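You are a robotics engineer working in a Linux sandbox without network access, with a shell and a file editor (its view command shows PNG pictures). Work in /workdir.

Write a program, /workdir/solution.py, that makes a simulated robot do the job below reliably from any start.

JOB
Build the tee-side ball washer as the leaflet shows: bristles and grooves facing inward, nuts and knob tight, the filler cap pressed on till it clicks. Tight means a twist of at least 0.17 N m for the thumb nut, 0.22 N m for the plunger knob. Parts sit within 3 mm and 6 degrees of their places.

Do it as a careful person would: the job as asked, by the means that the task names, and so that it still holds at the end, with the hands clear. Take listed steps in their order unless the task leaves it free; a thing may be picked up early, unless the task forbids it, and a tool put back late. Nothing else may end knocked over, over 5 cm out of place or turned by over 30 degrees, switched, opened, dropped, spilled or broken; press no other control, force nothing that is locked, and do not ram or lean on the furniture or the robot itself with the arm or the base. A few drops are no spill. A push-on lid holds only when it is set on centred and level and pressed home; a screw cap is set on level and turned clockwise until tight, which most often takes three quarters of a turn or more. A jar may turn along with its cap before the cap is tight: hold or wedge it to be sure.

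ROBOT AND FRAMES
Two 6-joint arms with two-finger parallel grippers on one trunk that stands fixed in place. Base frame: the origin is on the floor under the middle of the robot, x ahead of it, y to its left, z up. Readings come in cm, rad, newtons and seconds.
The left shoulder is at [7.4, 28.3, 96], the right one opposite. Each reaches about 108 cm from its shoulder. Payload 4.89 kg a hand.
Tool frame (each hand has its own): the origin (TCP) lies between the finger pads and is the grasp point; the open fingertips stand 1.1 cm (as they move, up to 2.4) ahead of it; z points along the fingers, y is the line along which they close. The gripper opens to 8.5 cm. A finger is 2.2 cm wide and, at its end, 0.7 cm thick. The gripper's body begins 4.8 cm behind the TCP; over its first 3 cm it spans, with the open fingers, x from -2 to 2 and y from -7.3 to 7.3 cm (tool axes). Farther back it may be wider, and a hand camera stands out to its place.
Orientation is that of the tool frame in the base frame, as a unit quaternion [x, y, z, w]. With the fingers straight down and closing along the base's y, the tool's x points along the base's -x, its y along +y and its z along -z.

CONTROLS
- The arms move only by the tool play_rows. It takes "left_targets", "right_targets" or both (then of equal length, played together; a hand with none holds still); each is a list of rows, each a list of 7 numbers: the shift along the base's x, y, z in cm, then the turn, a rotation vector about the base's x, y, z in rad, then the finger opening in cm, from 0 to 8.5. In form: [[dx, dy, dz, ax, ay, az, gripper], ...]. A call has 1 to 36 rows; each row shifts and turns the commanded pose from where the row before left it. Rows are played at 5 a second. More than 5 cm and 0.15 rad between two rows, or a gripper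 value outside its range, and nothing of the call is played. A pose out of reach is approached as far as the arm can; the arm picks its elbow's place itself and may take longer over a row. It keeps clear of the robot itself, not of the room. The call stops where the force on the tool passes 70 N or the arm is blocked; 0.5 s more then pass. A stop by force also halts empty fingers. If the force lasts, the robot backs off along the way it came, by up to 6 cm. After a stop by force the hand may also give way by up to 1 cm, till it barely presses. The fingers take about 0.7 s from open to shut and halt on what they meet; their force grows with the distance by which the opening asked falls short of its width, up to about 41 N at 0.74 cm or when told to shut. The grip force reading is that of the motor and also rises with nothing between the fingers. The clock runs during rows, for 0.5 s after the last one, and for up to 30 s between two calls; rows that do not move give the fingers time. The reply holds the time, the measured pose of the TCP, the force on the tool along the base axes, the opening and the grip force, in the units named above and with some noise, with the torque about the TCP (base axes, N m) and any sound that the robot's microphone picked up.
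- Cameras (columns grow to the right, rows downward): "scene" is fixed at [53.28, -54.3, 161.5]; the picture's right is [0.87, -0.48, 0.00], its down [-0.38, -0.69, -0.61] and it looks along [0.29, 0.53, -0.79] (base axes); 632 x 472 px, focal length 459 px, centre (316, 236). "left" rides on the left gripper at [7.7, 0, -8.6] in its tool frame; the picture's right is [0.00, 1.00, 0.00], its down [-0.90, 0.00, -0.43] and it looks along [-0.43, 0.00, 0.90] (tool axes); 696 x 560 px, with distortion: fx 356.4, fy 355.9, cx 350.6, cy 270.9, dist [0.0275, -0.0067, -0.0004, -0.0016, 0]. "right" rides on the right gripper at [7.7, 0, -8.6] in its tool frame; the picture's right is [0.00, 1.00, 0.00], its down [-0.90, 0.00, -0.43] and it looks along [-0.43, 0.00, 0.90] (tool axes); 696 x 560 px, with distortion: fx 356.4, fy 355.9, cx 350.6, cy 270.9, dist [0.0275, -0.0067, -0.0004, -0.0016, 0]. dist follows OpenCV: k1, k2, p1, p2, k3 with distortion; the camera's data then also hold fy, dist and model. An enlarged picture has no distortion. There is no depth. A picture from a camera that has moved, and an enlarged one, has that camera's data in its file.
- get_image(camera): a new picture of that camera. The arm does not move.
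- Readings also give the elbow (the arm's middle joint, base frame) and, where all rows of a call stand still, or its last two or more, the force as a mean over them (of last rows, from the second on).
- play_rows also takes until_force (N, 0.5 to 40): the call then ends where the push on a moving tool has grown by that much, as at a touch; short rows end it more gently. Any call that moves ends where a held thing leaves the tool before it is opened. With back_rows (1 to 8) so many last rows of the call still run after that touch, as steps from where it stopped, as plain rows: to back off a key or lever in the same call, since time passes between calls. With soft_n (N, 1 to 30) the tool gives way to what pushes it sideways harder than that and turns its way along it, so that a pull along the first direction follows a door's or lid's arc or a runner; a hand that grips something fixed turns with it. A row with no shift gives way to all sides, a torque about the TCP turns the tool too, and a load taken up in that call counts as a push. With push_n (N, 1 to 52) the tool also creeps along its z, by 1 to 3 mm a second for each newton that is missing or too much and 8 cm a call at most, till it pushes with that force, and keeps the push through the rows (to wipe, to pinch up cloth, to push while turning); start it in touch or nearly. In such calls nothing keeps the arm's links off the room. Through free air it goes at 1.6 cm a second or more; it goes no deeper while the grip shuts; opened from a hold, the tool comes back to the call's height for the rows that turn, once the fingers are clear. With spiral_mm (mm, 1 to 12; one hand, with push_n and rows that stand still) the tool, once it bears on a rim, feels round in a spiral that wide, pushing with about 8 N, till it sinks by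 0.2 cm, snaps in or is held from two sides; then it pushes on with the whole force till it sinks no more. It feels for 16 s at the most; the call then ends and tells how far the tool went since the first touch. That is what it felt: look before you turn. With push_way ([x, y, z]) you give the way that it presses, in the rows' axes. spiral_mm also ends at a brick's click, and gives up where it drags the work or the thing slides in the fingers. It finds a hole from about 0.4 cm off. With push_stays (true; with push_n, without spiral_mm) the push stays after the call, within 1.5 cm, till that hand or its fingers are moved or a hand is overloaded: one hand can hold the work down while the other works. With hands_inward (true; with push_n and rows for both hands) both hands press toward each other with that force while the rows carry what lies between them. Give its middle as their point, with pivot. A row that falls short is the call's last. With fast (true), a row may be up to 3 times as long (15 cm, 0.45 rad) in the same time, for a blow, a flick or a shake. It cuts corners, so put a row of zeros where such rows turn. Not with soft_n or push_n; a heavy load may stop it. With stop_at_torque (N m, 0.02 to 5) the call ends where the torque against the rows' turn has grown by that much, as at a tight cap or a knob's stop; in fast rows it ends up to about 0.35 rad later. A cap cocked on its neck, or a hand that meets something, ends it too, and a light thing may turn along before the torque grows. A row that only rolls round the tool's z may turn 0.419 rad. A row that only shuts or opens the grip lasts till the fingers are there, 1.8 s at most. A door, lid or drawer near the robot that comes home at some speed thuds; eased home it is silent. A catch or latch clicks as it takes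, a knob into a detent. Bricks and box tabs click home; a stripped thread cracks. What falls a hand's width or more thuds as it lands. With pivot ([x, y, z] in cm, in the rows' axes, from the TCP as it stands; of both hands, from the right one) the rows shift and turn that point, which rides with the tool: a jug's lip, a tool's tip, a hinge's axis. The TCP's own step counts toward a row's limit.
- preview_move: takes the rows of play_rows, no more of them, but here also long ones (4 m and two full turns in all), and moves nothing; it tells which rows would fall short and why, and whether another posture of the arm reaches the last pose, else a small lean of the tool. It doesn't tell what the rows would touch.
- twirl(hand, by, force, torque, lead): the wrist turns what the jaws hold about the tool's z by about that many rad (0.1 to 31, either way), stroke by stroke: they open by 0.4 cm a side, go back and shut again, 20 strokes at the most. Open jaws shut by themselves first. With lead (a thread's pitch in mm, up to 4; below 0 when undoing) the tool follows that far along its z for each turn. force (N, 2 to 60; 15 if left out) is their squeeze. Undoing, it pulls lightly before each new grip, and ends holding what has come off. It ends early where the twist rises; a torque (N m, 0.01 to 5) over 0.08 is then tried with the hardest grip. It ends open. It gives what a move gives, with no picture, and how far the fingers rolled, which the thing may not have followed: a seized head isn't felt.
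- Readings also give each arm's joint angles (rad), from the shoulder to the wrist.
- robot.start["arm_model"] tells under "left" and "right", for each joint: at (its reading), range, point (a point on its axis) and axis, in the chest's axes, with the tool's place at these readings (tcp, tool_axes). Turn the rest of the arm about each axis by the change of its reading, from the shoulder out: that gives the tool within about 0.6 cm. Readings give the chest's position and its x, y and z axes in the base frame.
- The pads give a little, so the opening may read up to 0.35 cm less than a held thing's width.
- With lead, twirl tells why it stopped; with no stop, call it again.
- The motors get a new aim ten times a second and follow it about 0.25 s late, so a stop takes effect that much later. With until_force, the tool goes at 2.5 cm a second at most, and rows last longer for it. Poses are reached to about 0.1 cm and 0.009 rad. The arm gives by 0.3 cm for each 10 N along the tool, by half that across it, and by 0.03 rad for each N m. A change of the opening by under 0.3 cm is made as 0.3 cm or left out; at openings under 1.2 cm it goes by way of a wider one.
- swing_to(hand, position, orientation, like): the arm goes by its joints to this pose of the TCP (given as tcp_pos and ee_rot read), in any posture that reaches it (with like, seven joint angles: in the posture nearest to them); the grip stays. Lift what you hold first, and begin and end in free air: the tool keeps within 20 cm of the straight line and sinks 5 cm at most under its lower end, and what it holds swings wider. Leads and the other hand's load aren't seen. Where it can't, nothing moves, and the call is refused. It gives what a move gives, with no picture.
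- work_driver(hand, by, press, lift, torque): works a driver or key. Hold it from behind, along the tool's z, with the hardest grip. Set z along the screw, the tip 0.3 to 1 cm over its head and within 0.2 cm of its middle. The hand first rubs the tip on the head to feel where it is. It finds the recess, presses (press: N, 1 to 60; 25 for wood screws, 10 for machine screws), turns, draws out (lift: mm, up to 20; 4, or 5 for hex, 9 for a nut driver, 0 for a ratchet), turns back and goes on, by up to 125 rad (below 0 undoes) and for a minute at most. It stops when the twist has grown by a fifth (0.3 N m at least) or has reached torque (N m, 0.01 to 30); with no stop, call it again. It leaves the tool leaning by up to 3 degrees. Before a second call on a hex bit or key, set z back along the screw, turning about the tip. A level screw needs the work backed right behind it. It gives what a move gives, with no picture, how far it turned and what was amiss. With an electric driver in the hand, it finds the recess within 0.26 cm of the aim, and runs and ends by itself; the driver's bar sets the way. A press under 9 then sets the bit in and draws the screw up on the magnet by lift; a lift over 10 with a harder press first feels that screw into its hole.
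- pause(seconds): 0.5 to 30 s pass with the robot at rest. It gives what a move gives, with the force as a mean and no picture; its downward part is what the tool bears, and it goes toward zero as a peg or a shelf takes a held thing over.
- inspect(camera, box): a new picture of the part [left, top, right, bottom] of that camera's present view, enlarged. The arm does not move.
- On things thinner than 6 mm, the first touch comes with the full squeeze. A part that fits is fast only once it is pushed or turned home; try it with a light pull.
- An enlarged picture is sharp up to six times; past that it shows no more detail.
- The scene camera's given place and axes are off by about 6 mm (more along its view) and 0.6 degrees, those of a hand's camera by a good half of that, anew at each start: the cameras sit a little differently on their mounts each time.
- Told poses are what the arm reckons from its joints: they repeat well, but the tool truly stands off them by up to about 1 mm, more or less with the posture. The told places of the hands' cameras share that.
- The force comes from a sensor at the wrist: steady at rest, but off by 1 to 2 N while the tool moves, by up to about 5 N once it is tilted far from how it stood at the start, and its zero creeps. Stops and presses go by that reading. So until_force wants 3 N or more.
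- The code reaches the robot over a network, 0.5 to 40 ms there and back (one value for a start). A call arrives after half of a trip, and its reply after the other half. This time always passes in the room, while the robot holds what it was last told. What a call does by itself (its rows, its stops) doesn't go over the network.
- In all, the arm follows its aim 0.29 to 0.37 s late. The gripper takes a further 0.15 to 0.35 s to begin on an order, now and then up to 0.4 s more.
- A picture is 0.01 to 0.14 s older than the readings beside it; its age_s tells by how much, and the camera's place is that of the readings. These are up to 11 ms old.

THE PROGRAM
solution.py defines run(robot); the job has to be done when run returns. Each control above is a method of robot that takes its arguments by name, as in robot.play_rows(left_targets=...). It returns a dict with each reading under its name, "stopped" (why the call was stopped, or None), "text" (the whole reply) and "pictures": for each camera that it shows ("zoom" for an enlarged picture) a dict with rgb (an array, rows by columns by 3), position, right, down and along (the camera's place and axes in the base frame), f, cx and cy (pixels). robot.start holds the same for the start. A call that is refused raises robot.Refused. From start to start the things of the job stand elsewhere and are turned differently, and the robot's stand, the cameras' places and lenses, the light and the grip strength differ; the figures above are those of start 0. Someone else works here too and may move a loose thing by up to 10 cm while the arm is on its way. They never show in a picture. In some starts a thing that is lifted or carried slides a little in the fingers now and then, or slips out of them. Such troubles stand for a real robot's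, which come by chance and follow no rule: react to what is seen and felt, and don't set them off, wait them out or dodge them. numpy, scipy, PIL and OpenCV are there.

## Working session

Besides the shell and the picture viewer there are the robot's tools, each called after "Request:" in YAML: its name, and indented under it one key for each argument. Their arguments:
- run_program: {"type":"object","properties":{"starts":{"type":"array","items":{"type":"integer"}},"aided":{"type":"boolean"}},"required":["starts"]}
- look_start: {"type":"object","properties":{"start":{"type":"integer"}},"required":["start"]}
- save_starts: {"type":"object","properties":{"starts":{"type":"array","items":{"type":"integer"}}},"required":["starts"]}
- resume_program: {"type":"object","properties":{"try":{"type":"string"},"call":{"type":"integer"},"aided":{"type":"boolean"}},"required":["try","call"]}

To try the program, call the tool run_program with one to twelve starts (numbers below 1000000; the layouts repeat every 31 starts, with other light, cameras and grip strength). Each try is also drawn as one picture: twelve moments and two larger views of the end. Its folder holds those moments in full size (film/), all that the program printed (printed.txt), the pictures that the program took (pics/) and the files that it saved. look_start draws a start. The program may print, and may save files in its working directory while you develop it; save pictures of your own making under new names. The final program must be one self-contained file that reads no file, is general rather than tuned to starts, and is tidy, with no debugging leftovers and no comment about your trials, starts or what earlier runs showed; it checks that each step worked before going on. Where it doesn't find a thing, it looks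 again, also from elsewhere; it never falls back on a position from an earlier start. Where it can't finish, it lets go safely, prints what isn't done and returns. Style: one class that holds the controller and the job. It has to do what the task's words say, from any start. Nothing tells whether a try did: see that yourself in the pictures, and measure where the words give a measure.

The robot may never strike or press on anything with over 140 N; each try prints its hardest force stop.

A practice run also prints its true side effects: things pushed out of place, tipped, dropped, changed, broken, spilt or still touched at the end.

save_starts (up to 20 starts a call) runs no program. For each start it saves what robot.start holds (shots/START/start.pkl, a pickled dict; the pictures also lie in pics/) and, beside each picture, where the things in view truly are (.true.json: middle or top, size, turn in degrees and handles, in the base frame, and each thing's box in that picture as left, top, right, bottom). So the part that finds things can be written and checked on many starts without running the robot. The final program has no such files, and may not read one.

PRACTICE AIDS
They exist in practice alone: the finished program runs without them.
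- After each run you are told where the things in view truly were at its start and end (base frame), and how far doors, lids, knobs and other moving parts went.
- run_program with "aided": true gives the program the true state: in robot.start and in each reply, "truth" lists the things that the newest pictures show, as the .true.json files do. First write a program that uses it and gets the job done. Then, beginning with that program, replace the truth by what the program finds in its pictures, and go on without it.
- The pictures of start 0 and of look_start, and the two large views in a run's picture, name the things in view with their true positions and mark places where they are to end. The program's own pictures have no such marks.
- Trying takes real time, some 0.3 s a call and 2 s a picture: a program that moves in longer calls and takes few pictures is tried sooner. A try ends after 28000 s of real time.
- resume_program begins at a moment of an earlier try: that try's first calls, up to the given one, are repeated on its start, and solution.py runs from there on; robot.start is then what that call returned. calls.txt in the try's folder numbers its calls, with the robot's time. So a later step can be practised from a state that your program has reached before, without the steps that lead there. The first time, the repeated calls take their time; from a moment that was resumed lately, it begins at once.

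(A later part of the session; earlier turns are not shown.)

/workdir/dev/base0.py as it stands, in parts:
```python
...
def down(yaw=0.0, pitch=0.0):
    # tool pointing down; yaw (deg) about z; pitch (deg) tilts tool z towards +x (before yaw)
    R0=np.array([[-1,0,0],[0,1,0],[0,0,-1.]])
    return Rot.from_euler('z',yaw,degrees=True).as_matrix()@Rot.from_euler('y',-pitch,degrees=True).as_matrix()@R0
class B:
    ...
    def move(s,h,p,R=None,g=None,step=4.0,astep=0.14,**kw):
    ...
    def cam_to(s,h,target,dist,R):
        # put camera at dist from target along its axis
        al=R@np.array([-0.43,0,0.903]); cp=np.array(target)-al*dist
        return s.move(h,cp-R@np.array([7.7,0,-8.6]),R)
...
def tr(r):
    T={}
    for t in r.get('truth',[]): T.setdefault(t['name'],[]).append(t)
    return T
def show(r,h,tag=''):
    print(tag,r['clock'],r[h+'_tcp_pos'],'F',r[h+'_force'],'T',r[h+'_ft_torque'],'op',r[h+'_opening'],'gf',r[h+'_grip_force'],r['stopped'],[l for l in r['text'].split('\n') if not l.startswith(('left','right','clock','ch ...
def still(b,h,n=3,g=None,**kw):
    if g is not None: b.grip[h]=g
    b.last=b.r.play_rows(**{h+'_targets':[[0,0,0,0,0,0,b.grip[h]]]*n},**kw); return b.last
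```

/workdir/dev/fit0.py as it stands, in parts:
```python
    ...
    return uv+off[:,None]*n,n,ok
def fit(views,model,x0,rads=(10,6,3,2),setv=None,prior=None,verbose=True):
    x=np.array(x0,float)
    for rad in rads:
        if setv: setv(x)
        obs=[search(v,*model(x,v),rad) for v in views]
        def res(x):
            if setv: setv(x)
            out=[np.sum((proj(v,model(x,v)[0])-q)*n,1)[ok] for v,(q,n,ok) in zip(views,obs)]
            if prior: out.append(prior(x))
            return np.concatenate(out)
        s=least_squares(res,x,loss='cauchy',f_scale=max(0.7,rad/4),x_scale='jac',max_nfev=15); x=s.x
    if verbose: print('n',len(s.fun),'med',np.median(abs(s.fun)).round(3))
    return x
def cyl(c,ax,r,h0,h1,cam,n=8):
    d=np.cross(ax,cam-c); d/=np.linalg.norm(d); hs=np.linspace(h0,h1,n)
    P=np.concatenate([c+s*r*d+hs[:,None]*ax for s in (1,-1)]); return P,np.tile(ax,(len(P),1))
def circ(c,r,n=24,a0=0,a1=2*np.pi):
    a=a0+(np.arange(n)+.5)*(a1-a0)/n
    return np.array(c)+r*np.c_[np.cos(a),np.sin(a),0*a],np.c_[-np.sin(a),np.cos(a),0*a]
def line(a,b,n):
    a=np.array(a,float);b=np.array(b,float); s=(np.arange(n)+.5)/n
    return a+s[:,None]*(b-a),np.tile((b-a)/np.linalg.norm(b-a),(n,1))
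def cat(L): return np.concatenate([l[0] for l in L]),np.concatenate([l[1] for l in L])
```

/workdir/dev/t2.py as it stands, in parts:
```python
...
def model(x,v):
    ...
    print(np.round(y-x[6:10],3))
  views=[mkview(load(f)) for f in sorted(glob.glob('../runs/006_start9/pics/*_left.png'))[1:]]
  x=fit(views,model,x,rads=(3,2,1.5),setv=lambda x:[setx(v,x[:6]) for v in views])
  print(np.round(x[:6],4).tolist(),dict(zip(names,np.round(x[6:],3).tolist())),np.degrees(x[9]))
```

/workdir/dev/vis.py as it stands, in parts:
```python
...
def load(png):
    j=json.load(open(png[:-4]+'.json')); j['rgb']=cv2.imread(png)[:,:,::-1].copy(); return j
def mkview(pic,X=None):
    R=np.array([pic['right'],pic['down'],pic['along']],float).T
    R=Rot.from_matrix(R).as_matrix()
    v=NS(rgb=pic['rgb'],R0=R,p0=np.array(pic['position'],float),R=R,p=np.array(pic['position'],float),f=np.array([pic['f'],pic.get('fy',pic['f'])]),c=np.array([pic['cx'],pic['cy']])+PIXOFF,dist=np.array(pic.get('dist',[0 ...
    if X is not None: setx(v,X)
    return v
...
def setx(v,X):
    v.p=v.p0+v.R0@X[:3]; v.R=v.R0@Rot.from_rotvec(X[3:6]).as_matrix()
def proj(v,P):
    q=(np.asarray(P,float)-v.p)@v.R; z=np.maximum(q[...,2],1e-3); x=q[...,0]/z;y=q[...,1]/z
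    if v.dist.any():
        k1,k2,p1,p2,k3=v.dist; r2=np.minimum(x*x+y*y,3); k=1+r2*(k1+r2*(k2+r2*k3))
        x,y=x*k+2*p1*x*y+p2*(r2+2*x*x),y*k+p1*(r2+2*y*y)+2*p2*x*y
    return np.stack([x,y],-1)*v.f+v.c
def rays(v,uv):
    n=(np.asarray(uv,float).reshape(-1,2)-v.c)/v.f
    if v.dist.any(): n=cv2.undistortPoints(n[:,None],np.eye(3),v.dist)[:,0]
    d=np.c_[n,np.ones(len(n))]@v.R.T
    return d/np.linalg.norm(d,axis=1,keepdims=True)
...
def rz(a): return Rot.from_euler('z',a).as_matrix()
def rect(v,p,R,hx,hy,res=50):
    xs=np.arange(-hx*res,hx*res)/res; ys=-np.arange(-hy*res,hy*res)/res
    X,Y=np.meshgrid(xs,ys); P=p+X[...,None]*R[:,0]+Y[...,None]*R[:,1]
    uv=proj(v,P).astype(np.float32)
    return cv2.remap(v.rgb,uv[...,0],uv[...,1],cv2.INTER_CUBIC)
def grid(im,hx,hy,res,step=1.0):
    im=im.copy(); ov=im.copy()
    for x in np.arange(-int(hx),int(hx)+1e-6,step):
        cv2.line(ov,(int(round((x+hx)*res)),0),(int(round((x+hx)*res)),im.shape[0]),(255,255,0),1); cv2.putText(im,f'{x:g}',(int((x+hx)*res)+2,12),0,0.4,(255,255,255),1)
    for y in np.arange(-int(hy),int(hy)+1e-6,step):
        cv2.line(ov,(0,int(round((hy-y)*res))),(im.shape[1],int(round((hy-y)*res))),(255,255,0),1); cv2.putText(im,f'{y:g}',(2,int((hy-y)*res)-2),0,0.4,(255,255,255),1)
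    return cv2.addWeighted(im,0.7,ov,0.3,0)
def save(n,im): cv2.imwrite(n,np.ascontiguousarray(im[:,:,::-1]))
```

```bash
cd /workdir/dev; python3 - <<'E'
import re
s=open('fit0.py').read()
a=s.index("        s=least_squares"); b=s.index("def cyl")
s=s[:a]+'''        sc=max(0.6,rad/4)
        r=res(x); J=np.array([(res(x+1e-4*e)-r)/1e-4 for e in np.eye(len(x))]).T
        dx=np.zeros(len(x))
        for _ in range(12):
            e=r+J@dx; w=1/(1+(e/sc)**2); dx=-np.linalg.solve((J.T*w)@J+1e-3*np.eye(len(x)),(J.T*w)@r)
        x=x+dx
    if setv: setv(x)
    if verbose: print('n',len(r),'med',np.median(abs(r+J@dx)).round(3))
    return x
def overlay(v,P,k=1):
    im=cv2.resize(v.rgb,None,fx=k,fy=k,interpolation=cv2.INTER_CUBIC)
    for u in (proj(v,P)+.5)*k-.5:
        if abs(u).max()<5000: cv2.circle(im,(int(u[0]*16),int(u[1]*16)),16,(255,0,255),-1,cv2.LINE_AA,4)
    return im
'''+s[b:]
s=s.replace("rads=(10,6,3,2)","rads=(10,8,6,4,3,3,2)")
open('fit0.py','w').write(s)
s=open('t2.py').read()
s=s.replace("rads=(3,2,1.5)","rads=(3,2,2,1.5,1.5)").replace("  views=[mkview(load(f)) for f in sorted","  save('a.png',np.hstack([overlay(views[i],model(x,views[i])[0],1.5) for i in (0,6)]))\n  views=[mkview(load(f)) for f in sorted")
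open('t2.py','w').write(s)
E
time python3 t2.py
```

```text
n 3896 med 0.45
[0.1557, -0.1339, 0.2638, 0.0064, -0.0013, -0.0092] {'x': 72.172, 'y': 19.307, 'z': 85.787, 'yaw': -1.51, 'hx': 6.764, 'hy': 5.475, 'sy': 3.535, 'sx1': 2.512, 'sx0': 2.252, 'rx': 4.272, 'ry': 1.179, 'ax': 4.422, 'ay': 4.42, 'bx': 5.727, 'by': -4.209, 'r': 0.308} -86.48888061073384
[-0.052 -0.014  0.03  -0.002]
[-0.017 -0.006  0.08  -0.   ]
[0.    0.001 0.019 0.001]
[ 0.008 -0.015  0.007  0.   ]
[ 0.036  0.002 -0.008  0.   ]
[-0.009  0.009 -0.018 -0.   ]
[-0.013  0.023  0.157 -0.   ]
[-0.001  0.005  0.006  0.001]
[-0.004 -0.031 -0.039  0.001]
[0.009 0.018 0.148 0.001]
[-0.015 -0.006 -0.042  0.   ]
[-0.006 -0.003 -0.023  0.   ]
[ 0.005  0.018  0.031 -0.001]
[-0.02  -0.028  0.028 -0.003]
[ 0.007  0.003 -0.021 -0.001]
n 3893 med 0.367
[0.1552, -0.1537, 0.1375, 0.0056, -0.0013, -0.0013] {'x': 72.182, 'y': 19.337, 'z': 85.761, 'yaw': -1.517, 'hx': 6.887, 'hy': 5.486, 'sy': 3.542, 'sx1': 2.504, 'sx0': 2.241, 'rx': 4.277, 'ry': 1.168, 'ax': 4.453, 'ay': 4.426, 'bx': 5.759, 'by': -4.24, 'r': 0.314} -86.90013211354687
real	0m3.864s
user	0m5.135s
sys	0m0.144s
```

View /workdir/dev/a.png

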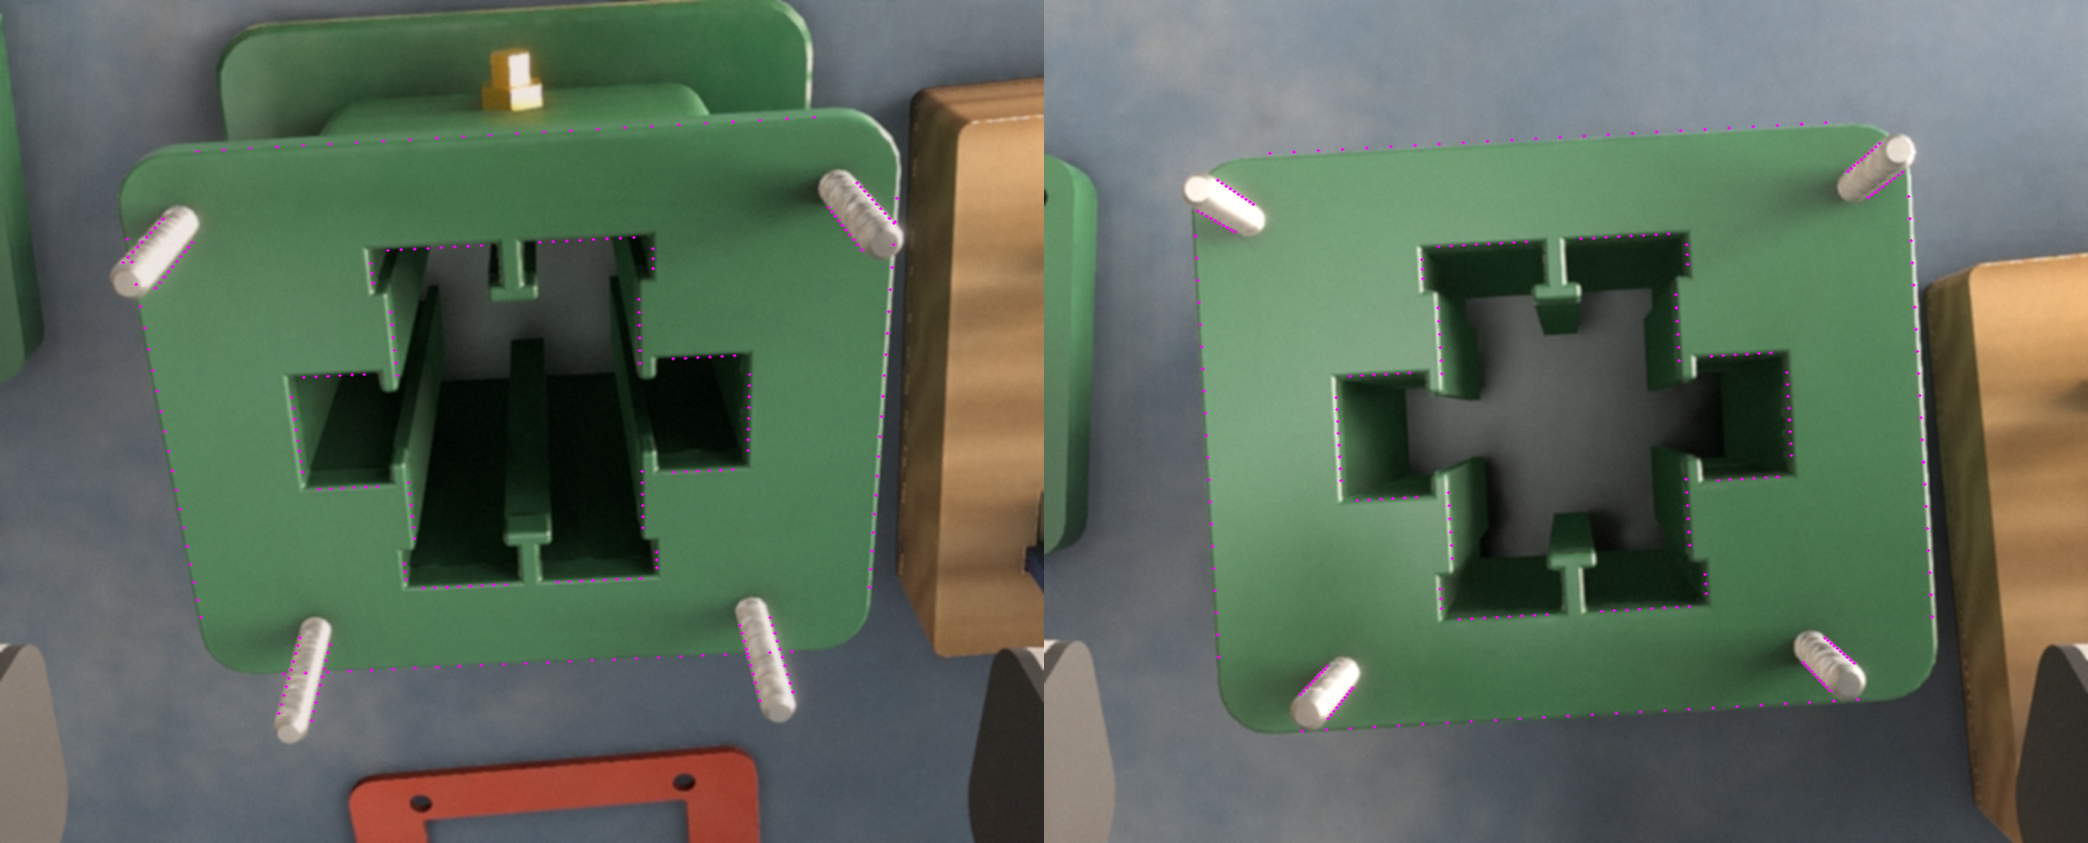

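```bash
cd /workdir/dev; cat > t3.py <<'E'
from fit0 import *
import vis
vis.PIXOFF=0
Z=sorted(glob.glob('../runs/006_start9/pics/*_zoom.png')); L=sorted(glob.glob('../runs/006_start9/pics/*_left.png'))[1:]
for z,l in list(zip(Z,L))[::2]:
    a=mkview(load(z)); b=mkview(load(l))
    H,W=a.rgb.shape[:2]; uu,vv=np.meshgrid(np.arange(W),np.arange(H))
    d=rays(a,np.c_[uu.ravel(),vv.ravel()]); uv=proj(b,b.p+d*20).reshape(H,W,2).astype(np.float32)
    w=cv2.remap(b.rgb,uv[...,0],uv[...,1],cv2.INTER_CUBIC)
    g1=cv2.GaussianBlur(cv2.cvtColor(a.rgb,cv2.COLOR_RGB2GRAY),(0,0),2).astype(np.float32); g2=cv2.GaussianBlur(cv2.cvtColor(w,cv2.COLOR_RGB2GRAY),(0,0),1).astype(np.float32)
    M=np.eye(2,3,dtype=np.float32); cc,M=cv2.findTransformECC(g1,g2,M,cv2.MOTION_AFFINE,(3,100,1e-7))
    c=np.array([W/2,H/2,1]); k=a.f[0]/b.f[0]
    print(round(k,2),np.round(M[:,:2]-np.eye(2),4).ravel(),np.round((M@c-c[:2]),2),'expected if -0.5:',round(-0.5*k+0.5,2))
E
python3 t3.py
```

```text
2.37 [ 0.      0.0002 -0.0006  0.0002] [-0.15 -0.39] expected if -0.5: -0.69
2.36 [ 0.0003  0.0016 -0.0009 -0.0015] [-0.4  -0.35] expected if -0.5: -0.68
2.37 [-0.0008  0.0003 -0.0002 -0.0019] [-0.75 -0.4 ] expected if -0.5: -0.69
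2.37 [ 0.0005 -0.0001 -0.0006  0.0011] [-0.37 -0.57] expected if -0.5: -0.69
2.36 [ 0.0002 -0.0003 -0.0002  0.0017] [-0.61 -0.46] expected if -0.5: -0.68
2.37 [ 0.0005  0.      0.0005 -0.001 ] [-0.7  -0.44] expected if -0.5: -0.68
1.71 [-0.0002  0.     -0.0002 -0.0004] [-0.27 -0.29] expected if -0.5: -0.36
3.14 [-0.      0.0006 -0.0006  0.0009] [-0.32 -0.71] expected if -0.5: -1.07
```

```bash
cd /workdir/dev; cat > t4.py <<'E'
from fit0 import *
exec(open('t2.py').read().split('fs=sorted')[0])
fs=sorted(glob.glob('../runs/006_start9/pics/*_zoom.png'))
def model2(x,v):
    cx,cy,z,yaw,ax,ay,bx,by,r,top=x[6:]
    R=rz(yaw); p=np.array([cx,cy,z]); cam=(v.p0-p)@R
    L=[]
    for s in (1,-1):
        L+=[cyl(np.array([s*ax,ay,0]),np.array([0,0,1.]),r,0.2,3.0,cam,16),cyl(np.array([s*bx,by,0]),np.array([0,0,1.]),r,0.2,3.0,cam,16)]
        for c in ([s*ax,ay,0],[s*bx,by,0]):
            a=np.arctan2(cam[1]-c[1],cam[0]-c[0]); L.append(circ(c,r,8,a-1.2,a+1.2))
    P,T=cat(L); return P@R.T+p,T@R.T
for sel in [range(15),[0,1,2,3,4,7,8,10,11]]:
  views=[mkview(load(fs[i])) for i in sel]
  x0=[0.16,-0.14,0.2,0.006,-0.0013,-0.0023, 72.2,19.3,85.8,np.radians(-87),4.45,4.42,5.75,-4.25,0.3,3.3]
  x=fit(views,model2,x0,rads=(6,4,3,3,2,2),setv=lambda x:[setx(v,x[:6]) for v in views],prior=lambda x:np.array([(x[8]-85.8)*100]))
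  print(np.round(x[:6],4).tolist(),np.round(x[6:],3).tolist(),np.degrees(x[9]))
  for v in views:
    y=fit([v],lambda y,v:model2(np.r_[x[:6],y,x[10:]],v),x[6:10],rads=(3,2,2),verbose=False)
    print(np.round(y-x[6:10],3))
E
python3 t4.py
```

```text
n 2355 med 0.328
[0.1487, -0.1484, 0.349, 0.0058, -0.001, -0.008] [71.112, 19.239, 85.868, -1.511, 4.407, 5.467, 5.708, -3.135, 0.306, 3.3] -86.54912044140211
[-0.048 -0.028 -0.009  0.   ]
[-0.006  0.001  0.039  0.   ]
[-0.001  0.008  0.022  0.001]
[ 0.019 -0.016  0.017  0.   ]
[ 0.039  0.003 -0.003  0.   ]
[-0.002  0.011  0.021 -0.   ]
[-0.011 -0.003  0.004 -0.   ]
[-0.     0.001  0.001  0.001]
[-0.    -0.034 -0.014  0.001]
[ 0.006 -0.001  0.018 -0.   ]
[-0.003  0.    -0.001  0.   ]
[-0.002  0.001  0.005  0.   ]
[ 0.009 -0.005 -0.016  0.   ]
[-0.03  -0.03   0.011 -0.002]
[ 0.003  0.002 -0.016  0.   ]
n 746 med 0.554
[-3.0799, 0.1414, 2.2014, 0.0038, 0.1517, -0.3437] [71.732, 19.09, 85.8, -1.128, 4.107, 4.575, 5.322, -3.4, 0.301, 3.3] -64.65698018979069
[-0.058 -0.028  0.13  -0.002]
[-0.077 -0.076  0.134  0.004]
[-0.004 -0.021  0.039  0.002]
[ 0.025  0.022 -0.009  0.01 ]
[ 0.015 -0.008  0.067 -0.002]
[-0.    -0.006 -0.039 -0.001]
[ 0.007 -0.031 -0.096  0.001]
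[-0.005  0.022 -0.047  0.006]
[-0.005 -0.032  0.047 -0.005]
```

```bash
cd /workdir/dev; cat > t5.py <<'E'
from fit0 import *
X=np.array([0.155,-0.145,0.28,0.006,-0.0012,-0.005])
fs=sorted(glob.glob('../runs/007_start9/pics/*.png'))[3:]
V=lambda i:mkview(load(fs[i]),X)
R=rz(np.radians(-84.1)); c=np.array([74.62,41.0,0])
ex,ey,ez=R.T
a=grid(rect(V(1),c+[0,0,86.2],R,11.5,7,60),11.5,7,60)
b=grid(rect(V(1),c+[0,0,78.0],R,11.5,7,60),11.5,7,60)
save('a.png',np.vstack([a,b]))
# front faces
a=grid(rect(V(4),c-4.5*ey+5*ex+[0,0,84],np.c_[ex,ez,ey],4,8,60),4,8,60)
b=grid(rect(V(4),c+4.2*ey-2.5*ex+[0,0,84],np.c_[ex,ez,ey],2,8,60),2,8,60)
d=grid(rect(V(5),c+3.7*ey+8.6*ex+[0,0,84],np.c_[ey,ez,ex],2,8,60),2,8,60)
e=grid(rect(V(5),c-4*ey+8*ex+[0,0,84],np.c_[ey,ez,ex],2,8,60),2,8,60)
f=grid(rect(V(4),c+2.6*ey-2.5*ex+[0,0,84],np.c_[ex,ez,ey],2,8,60),2,8,60)
save('b.png',np.hstack([a,b,f,d,e]))
E
python3 t5.py
```

```text
(no output)
```

View /workdir/dev/a.png

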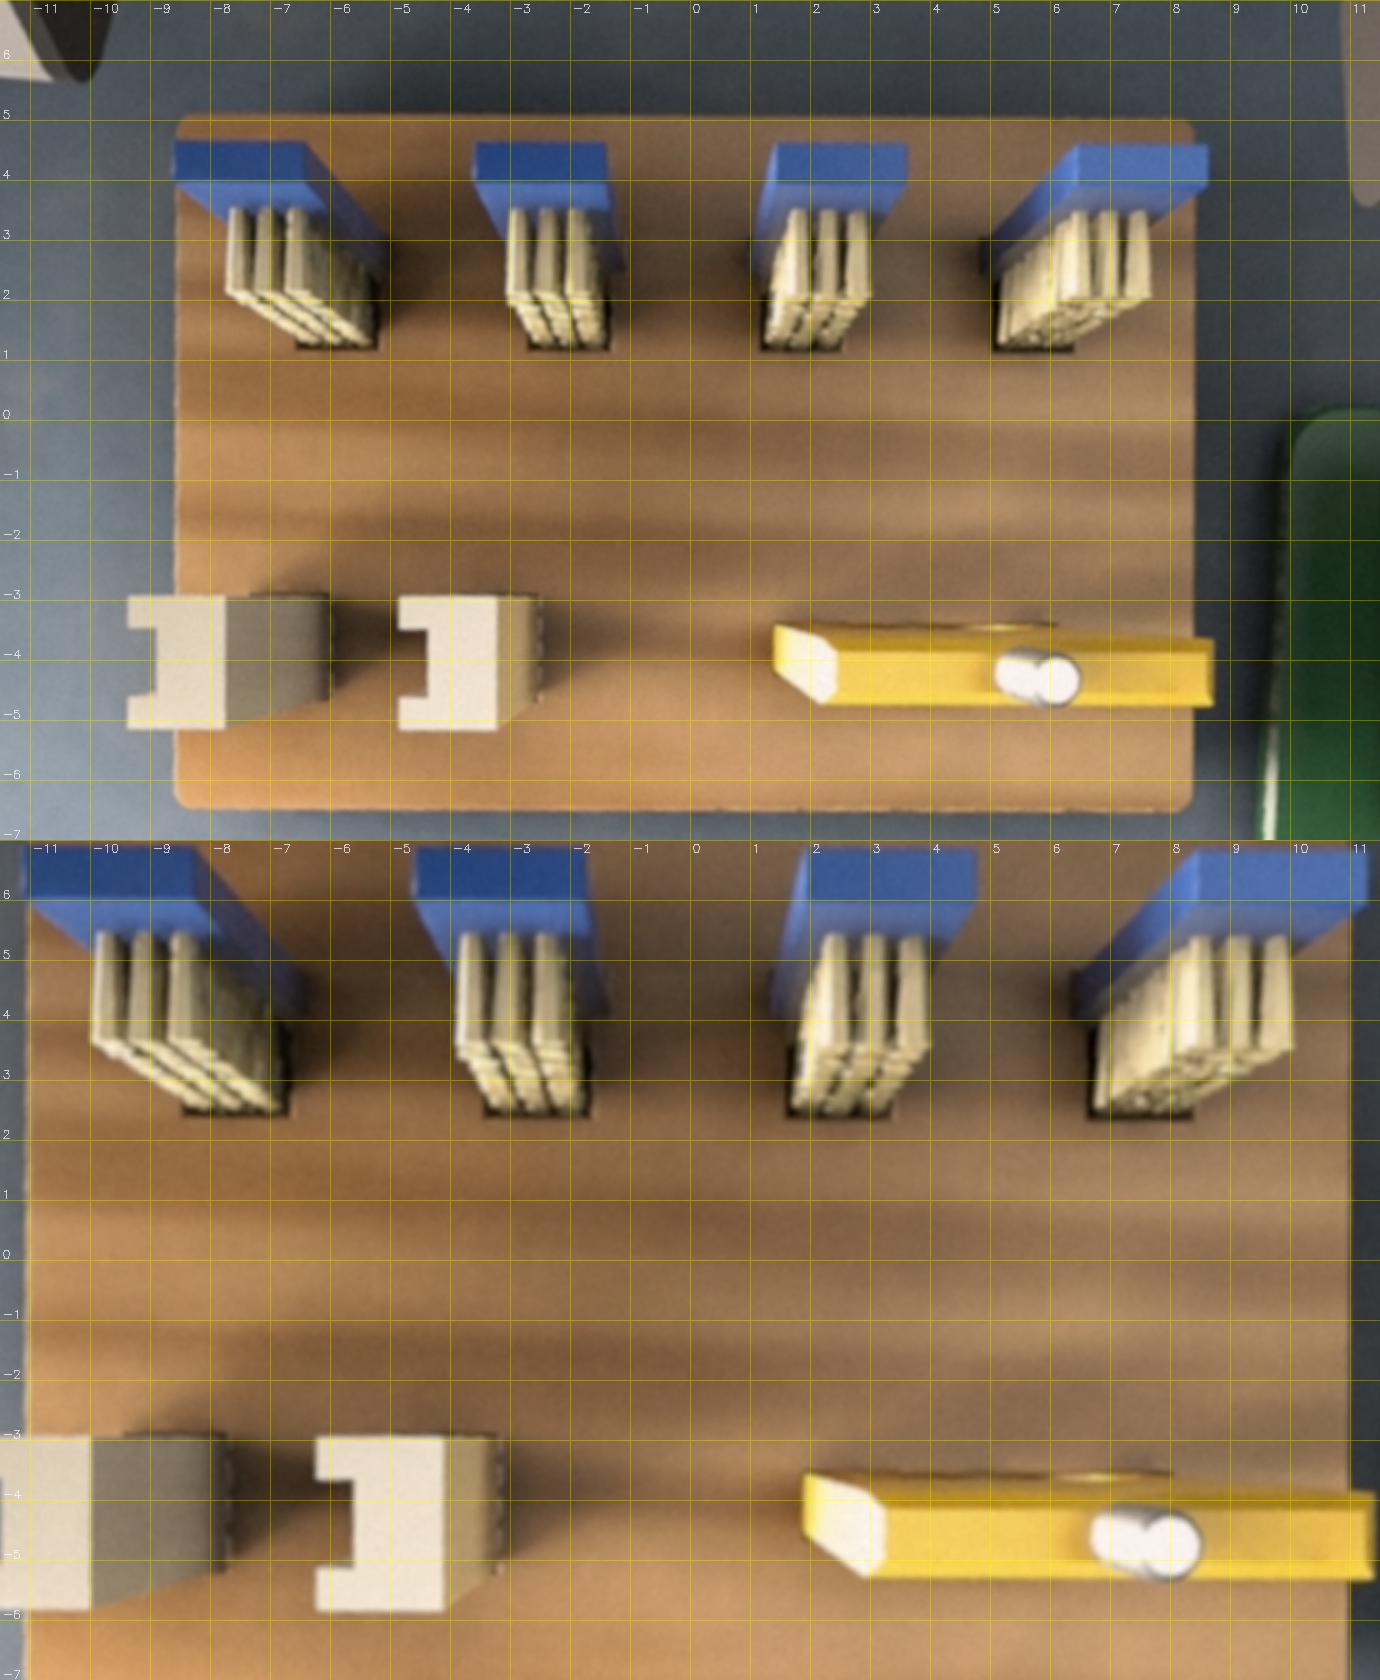

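View /workdir/dev/b.png

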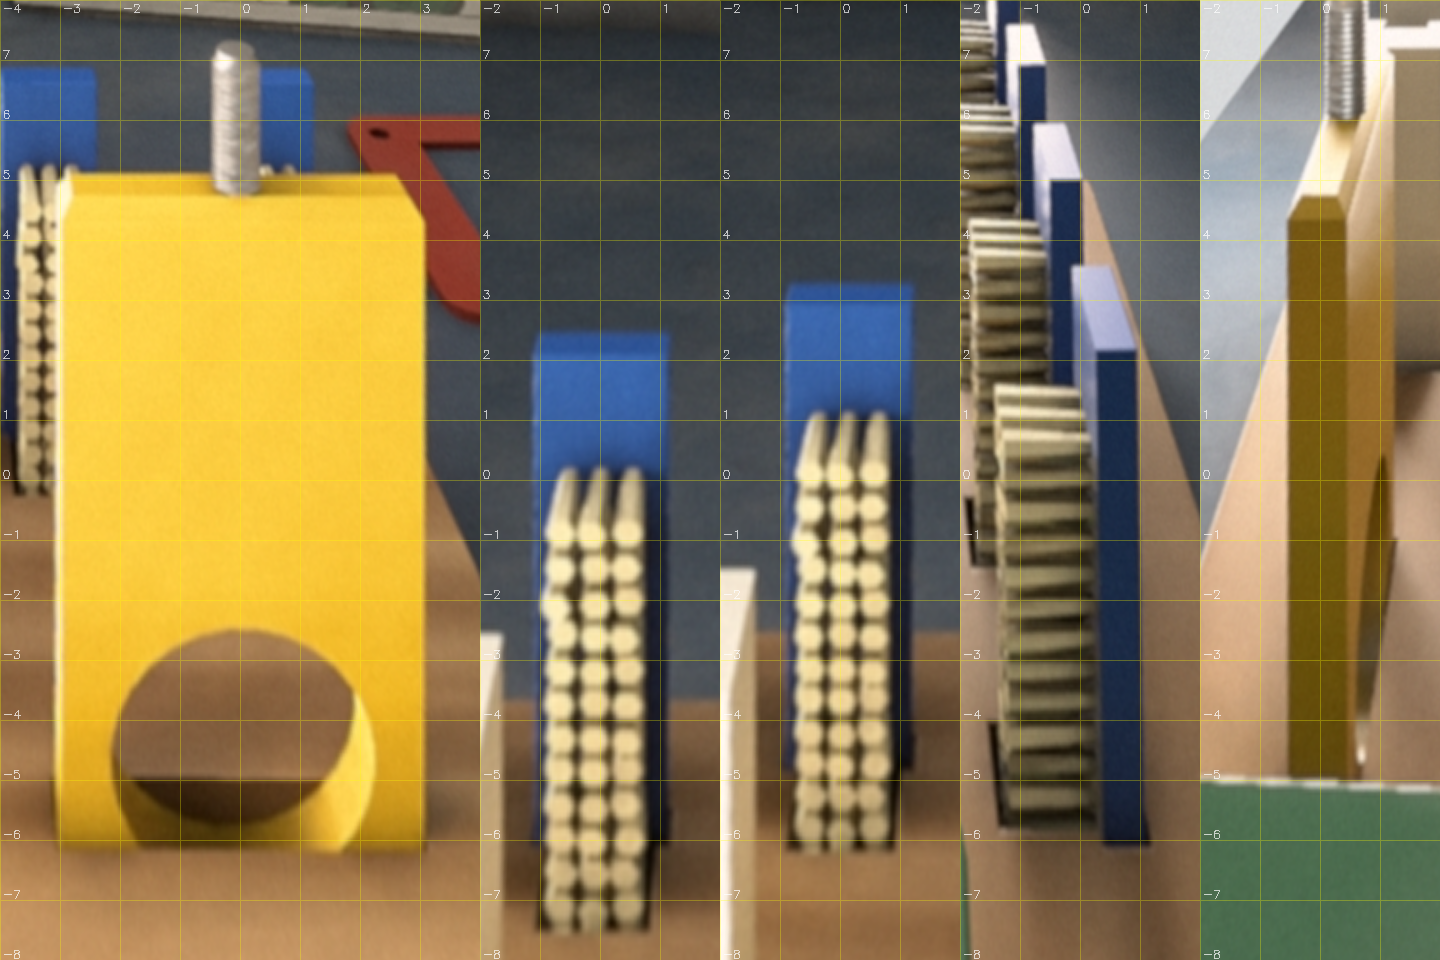

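```bash
cd /workdir/dev; cat > t6.py <<'E'
from fit0 import *
X=np.array([0.155,-0.145,0.28,0.006,-0.0012,-0.005])
fs=sorted(glob.glob('../runs/007_start9/pics/*.png'))[3:]
V=lambda i:mkview(load(fs[i]),X)
# cover fit
def model(x,v):
    cx,cy,z,yaw,hx,hy,ax,ay,bx,by,r,ch,cx1,cy1,sx,sy,nh,ny,nr,ni=x
    R=rz(yaw); p=np.array([cx,cy,z]); L=[]
    for s in (1,-1):
        L+=[line([-5.5,s*hy,0],[5.5,s*hy,0],24),line([s*hx,-4.2,0],[s*hx,4.2,0],20),circ([s*ax,ay,0],r,16),circ([s*bx,by,0],r,16)]
        L+=[line([-3,s*cy1,ch],[3,s*cy1,ch],14),line([s*cx1,-.7,ch],[s*cx1,.7,ch],5),line([-2.8,s*sy,ch],[2.8,s*sy,ch],14),line([s*sx,-.4,ch],[s*sx,.4,ch],5)]
    L+=[circ([0,ny,nh],nr,20),circ([0,ny,nh],ni,20)]
    P,T=cat(L); return P@R.T+p,T@R.T
views=[V(i) for i in range(8,14)]
x=fit(views,model,[70.2,-0.8,75.6,np.radians(-92),6.8,5.45,4.4,4.4,5.7,-4.2,0.37,1.6,3.8,1.25,3.15,0.6,0.9,-3.5,0.85,0.55])
print(dict(zip('cx,cy,z,yaw,hx,hy,ax,ay,bx,by,r,ch,cx1,cy1,sx,sy,nh,ny,nr,ni'.split(','),np.round(x,3).tolist())))
o=[overlay(views[i],model(x,views[i])[0]) for i in (1,5)]
views=[V(i) for i in range(14,17)]
def model(x,v):
    cx,cy,z,yaw,hx,hy,ax,ay,bx,by,r,wx,wy=x
    R=rz(yaw); p=np.array([cx,cy,z]); L=[]
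    for s in (1,-1):
        L+=[line([-5.5,s*hy,0],[5.5,s*hy,0],24),line([s*hx,-4.2,0],[s*hx,4.2,0],20),circ([s*ax,ay,0],r,16),circ([s*bx,by,0],r,16)]
        L+=[line([-3.5,s*wy,0],[3.5,s*wy,0],14),line([s*wx,-3,0],[s*wx,3,0],14)]
    P,T=cat(L); return P@R.T+p,T@R.T
x=fit(views,model,[95.5,20.8,74.4,np.radians(96),6.8,5.45,4.4,4.4,5.7,-4.2,0.37,4.4,3.7])
print(dict(zip('cx,cy,z,yaw,hx,hy,ax,ay,bx,by,r,wx,wy'.split(','),np.round(x,3).tolist())))
o.append(overlay(views[0],model(x,views[0])[0]))
top=np.hstack(o)
# tub body, front and side planes
Z=sorted(glob.glob('../runs/006_start9/pics/*_zoom.png')); R=rz(np.radians(-86.8)); ex,ey,ez=R.T; c=np.array([72.17,19.31,0])
v=mkview(load(Z[13]),X)
a=grid(rect(v,c+[0,0,75.0],R,8.7,7,40),8.7,7,40)
b=grid(rect(v,c-5.45*ey+[0,0,83],np.c_[ex,ez,ey],8.7,7,40),8.7,7,40)
d=grid(rect(mkview(load(Z[12]),X),c+[0,0,75.0],R,8.7,7,40),8.7,7,40)
save('a.png',np.vstack([top,np.hstack([a,b,d])]))
# small parts with right camera, rough
Vr=lambda i:mkview(load(fs[i]))
I=np.eye(3)
def side(v,c,h,res):
    d=v.p-c; d[2]=0; d/=np.linalg.norm(d); return np.c_[np.cross([0,0,1],d),[0,0,1],d]
ims=[]
for i,c,h in [(26,[64,-34,75.1],2),(30,[71.8,-34.9,78.1],2.5)]:
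    ims.append(grid(rect(Vr(i),np.array(c),I,2.5,2.5,100),2.5,2.5,100,0.5))
for i,c in [(29,[64,-34,74.5]),(33,[71.8,-34.9,76])]:
    v=Vr(i); c=np.array(c); d=c-v.p; d/=np.linalg.norm(d); print(np.degrees(np.arcsin(d[2])))
    ex=np.cross(d,[0,0,1]); ex/=np.linalg.norm(ex); ey=np.cross(ex,d)
    ims.append(grid(rect(v,c,np.c_[ex,ey,-d],2.5,2.5,100),2.5,2.5,100,0.5))
save('b.png',np.hstack(ims))
E
python3 t6.py
```

```text
n 1561 med 0.532
{'cx': 70.174, 'cy': -0.801, 'z': 75.589, 'yaw': -1.598, 'hx': 6.838, 'hy': 5.477, 'ax': 4.422, 'ay': 4.381, 'bx': 5.728, 'by': -4.259, 'r': 0.37, 'ch': 1.547, 'cx1': 3.787, 'cy1': 1.298, 'sx': 3.152, 'sy': 0.621, 'nh': 0.686, 'ny': -3.567, 'nr': 0.588, 'ni': 0.588}
n 595 med 0.312
{'cx': 95.496, 'cy': 20.764, 'z': 74.393, 'yaw': 1.678, 'hx': 6.827, 'hy': 5.469, 'ax': 4.414, 'ay': 4.363, 'bx': 5.718, 'by': -4.261, 'r': 0.38, 'wx': 4.456, 'wy': 3.669}
-29.771231252006245
-29.628816156480838
```

View /workdir/dev/a.png

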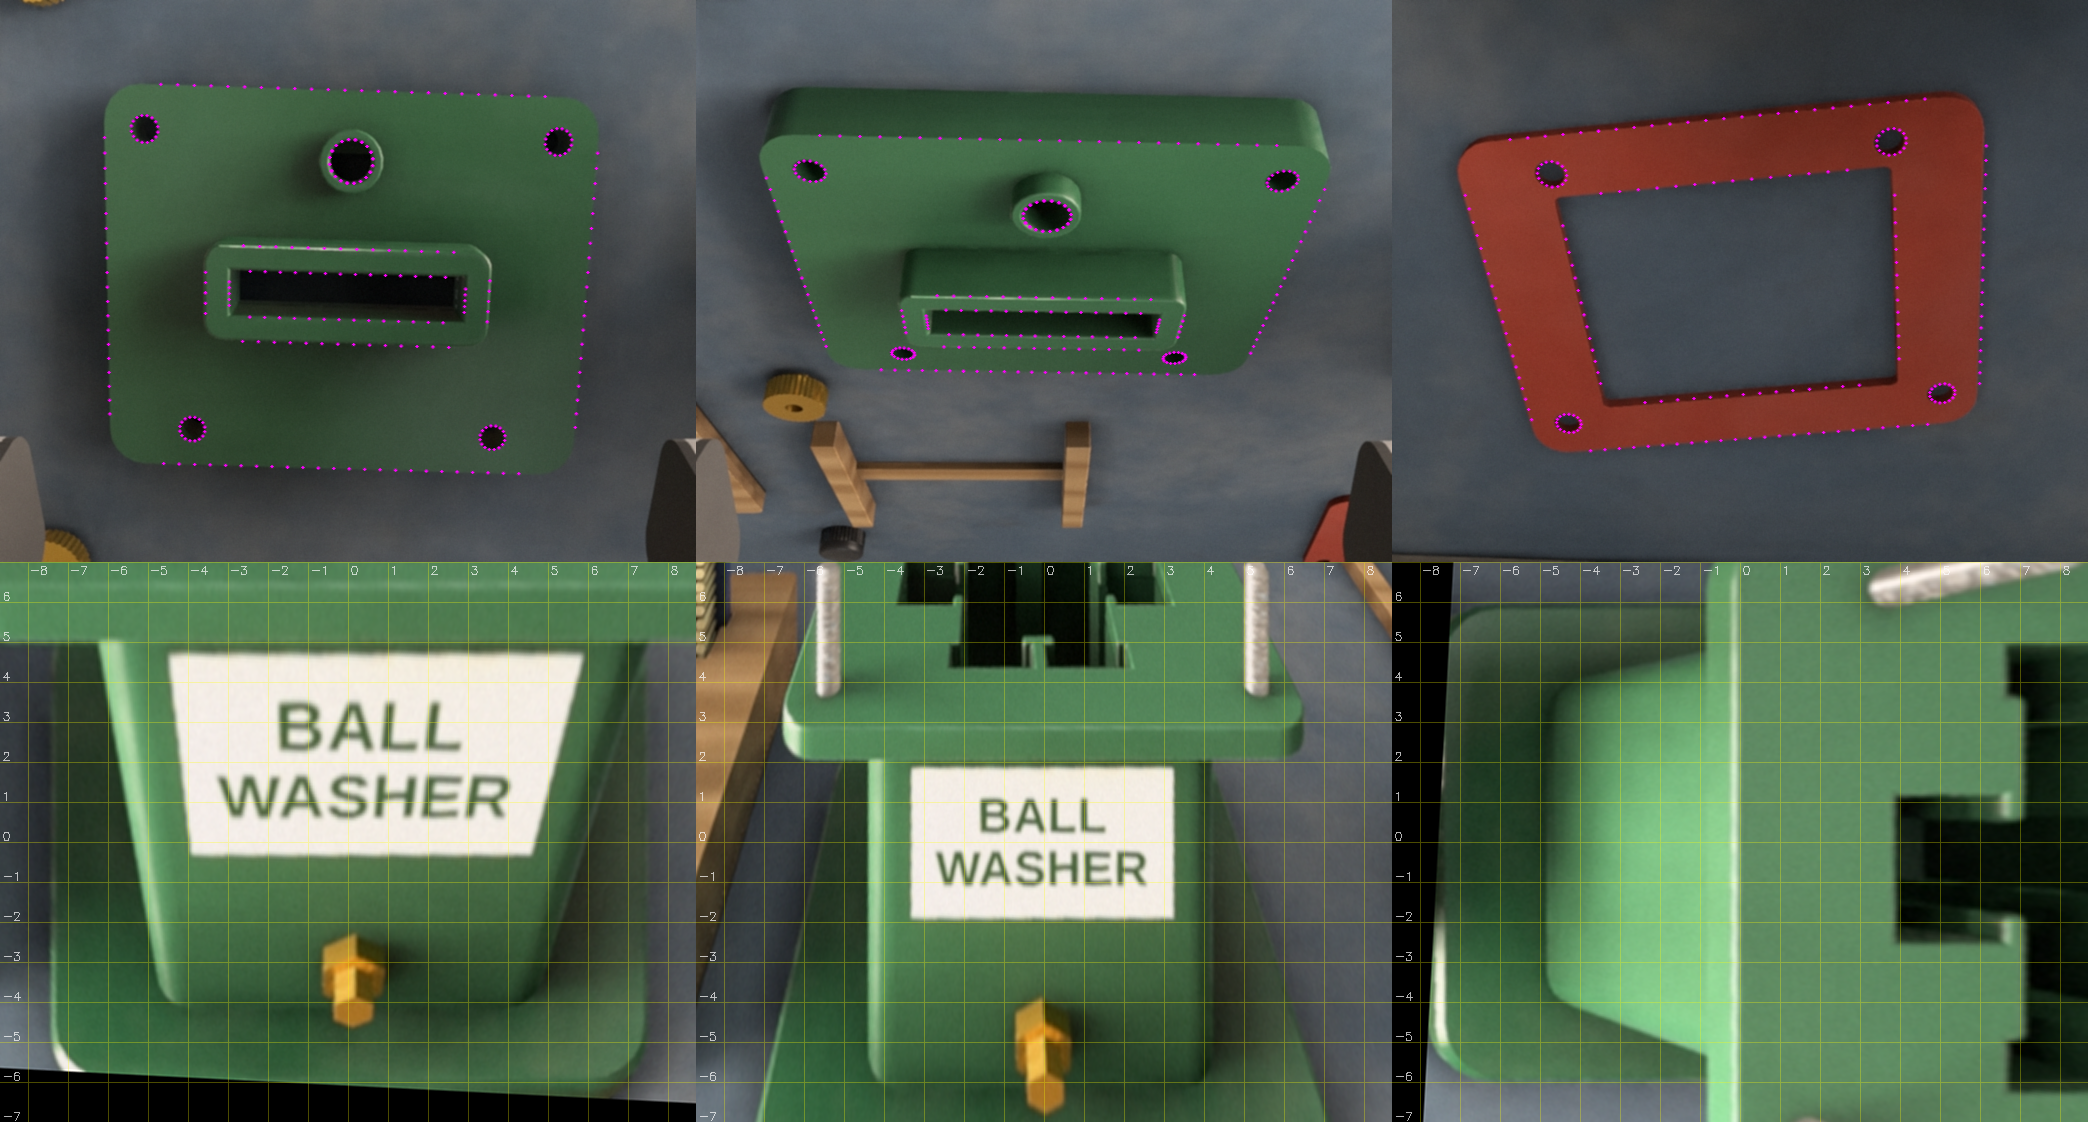

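View /workdir/dev/b.png

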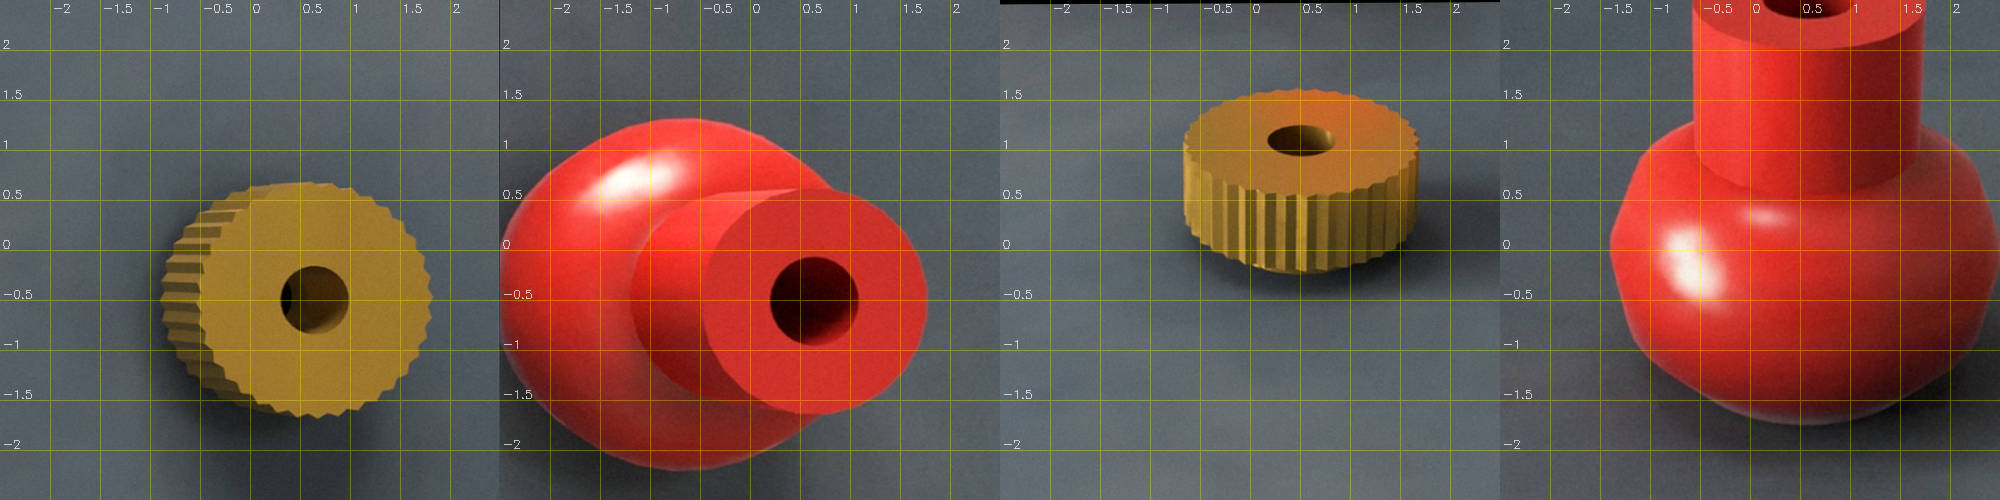

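```bash
cd /workdir; cat dev/base0.py > solution.py; cat >> solution.py <<'E'
def run(robot):
    b=B(robot); h='left'
    b.move('left',[68,18,100],down(0))
    b.move('right',[64,-18,112],down(90,64.5))
    b.cam_to('right',[66,18,110],36,down(90,64.5)); still(b,'right')
    robot.get_image(camera='right')
    b.move('left',[68,18,100],down(90)); still(b,h)
    robot.get_image(camera='right')
    still(b,h,g=2.3)
    robot.get_image(camera='right')
    b.move('right',[55,-35,112],down(0))
    def tub(): 
        t=tr(robot.get_image(camera='scene'))['washer tub'][0]; print('   tub',t['centre'],t['yaw'],t['tilt']); return t
    c=np.array([72.18,19.32,0])
    b.move(h,c+[0,0,92],down(-87),g=1.5); r=still(b,h); show(r,h)
    r=b.move(h,c+[0,0,86.6],step=0.5,until_force=8); show(r,h)
    for g in (3.0,3.5,4.2,5.5,8.5):
        r=still(b,h,g=g); show(r,h,f'spread {g}')
    robot.get_image(camera=h)
    r=b.move(h,c+[0,0,89],step=0.5); r=still(b,h); show(r,h,'lifted'); tub()
    r=b.move(h,c+[5,-3,89],down(-87-20),step=1.5,astep=0.1); r=still(b,h); show(r,h,'moved'); tub()
    r=b.move(h,c+[5,-3,86.6],step=0.3); r=still(b,h); show(r,h,'down')
    r=still(b,h,g=1.5); show(r,h)
    r=b.move(h,c+[5,-3,95]); t=tub()
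    # drag by the near wall
    a=np.radians(t['yaw']); ey=np.array([-np.sin(a),np.cos(a),0]); c=np.array([*t['centre'][:2],0])-3.93*ey
    b.move(h,c+[0,0,95],down(t['yaw']),g=4.6); r=still(b,h); show(r,h)
    r=b.move(h,c+[0,0,85.3],step=0.5,until_force=8); show(r,h)
    r=still(b,h,g=0); show(r,h,'grip')
    for d in ([-2,0,0],[-4,0,0],[-4,2,0],[-1,2,0]):
        r=b.move(h,c+[0,0,85.3]+d,step=0.5); show(r,h,'drag'); tub()
    r=b.move(h,c+[0,0,85.3]+d,down(t['yaw']+25),astep=0.05); show(r,h,'turn'); tub()
    r=still(b,h,g=4.6); show(r,h)
    r=b.move(h,c+[0,0,95]+d); t=tub()
E
```

```text
(no output)
```

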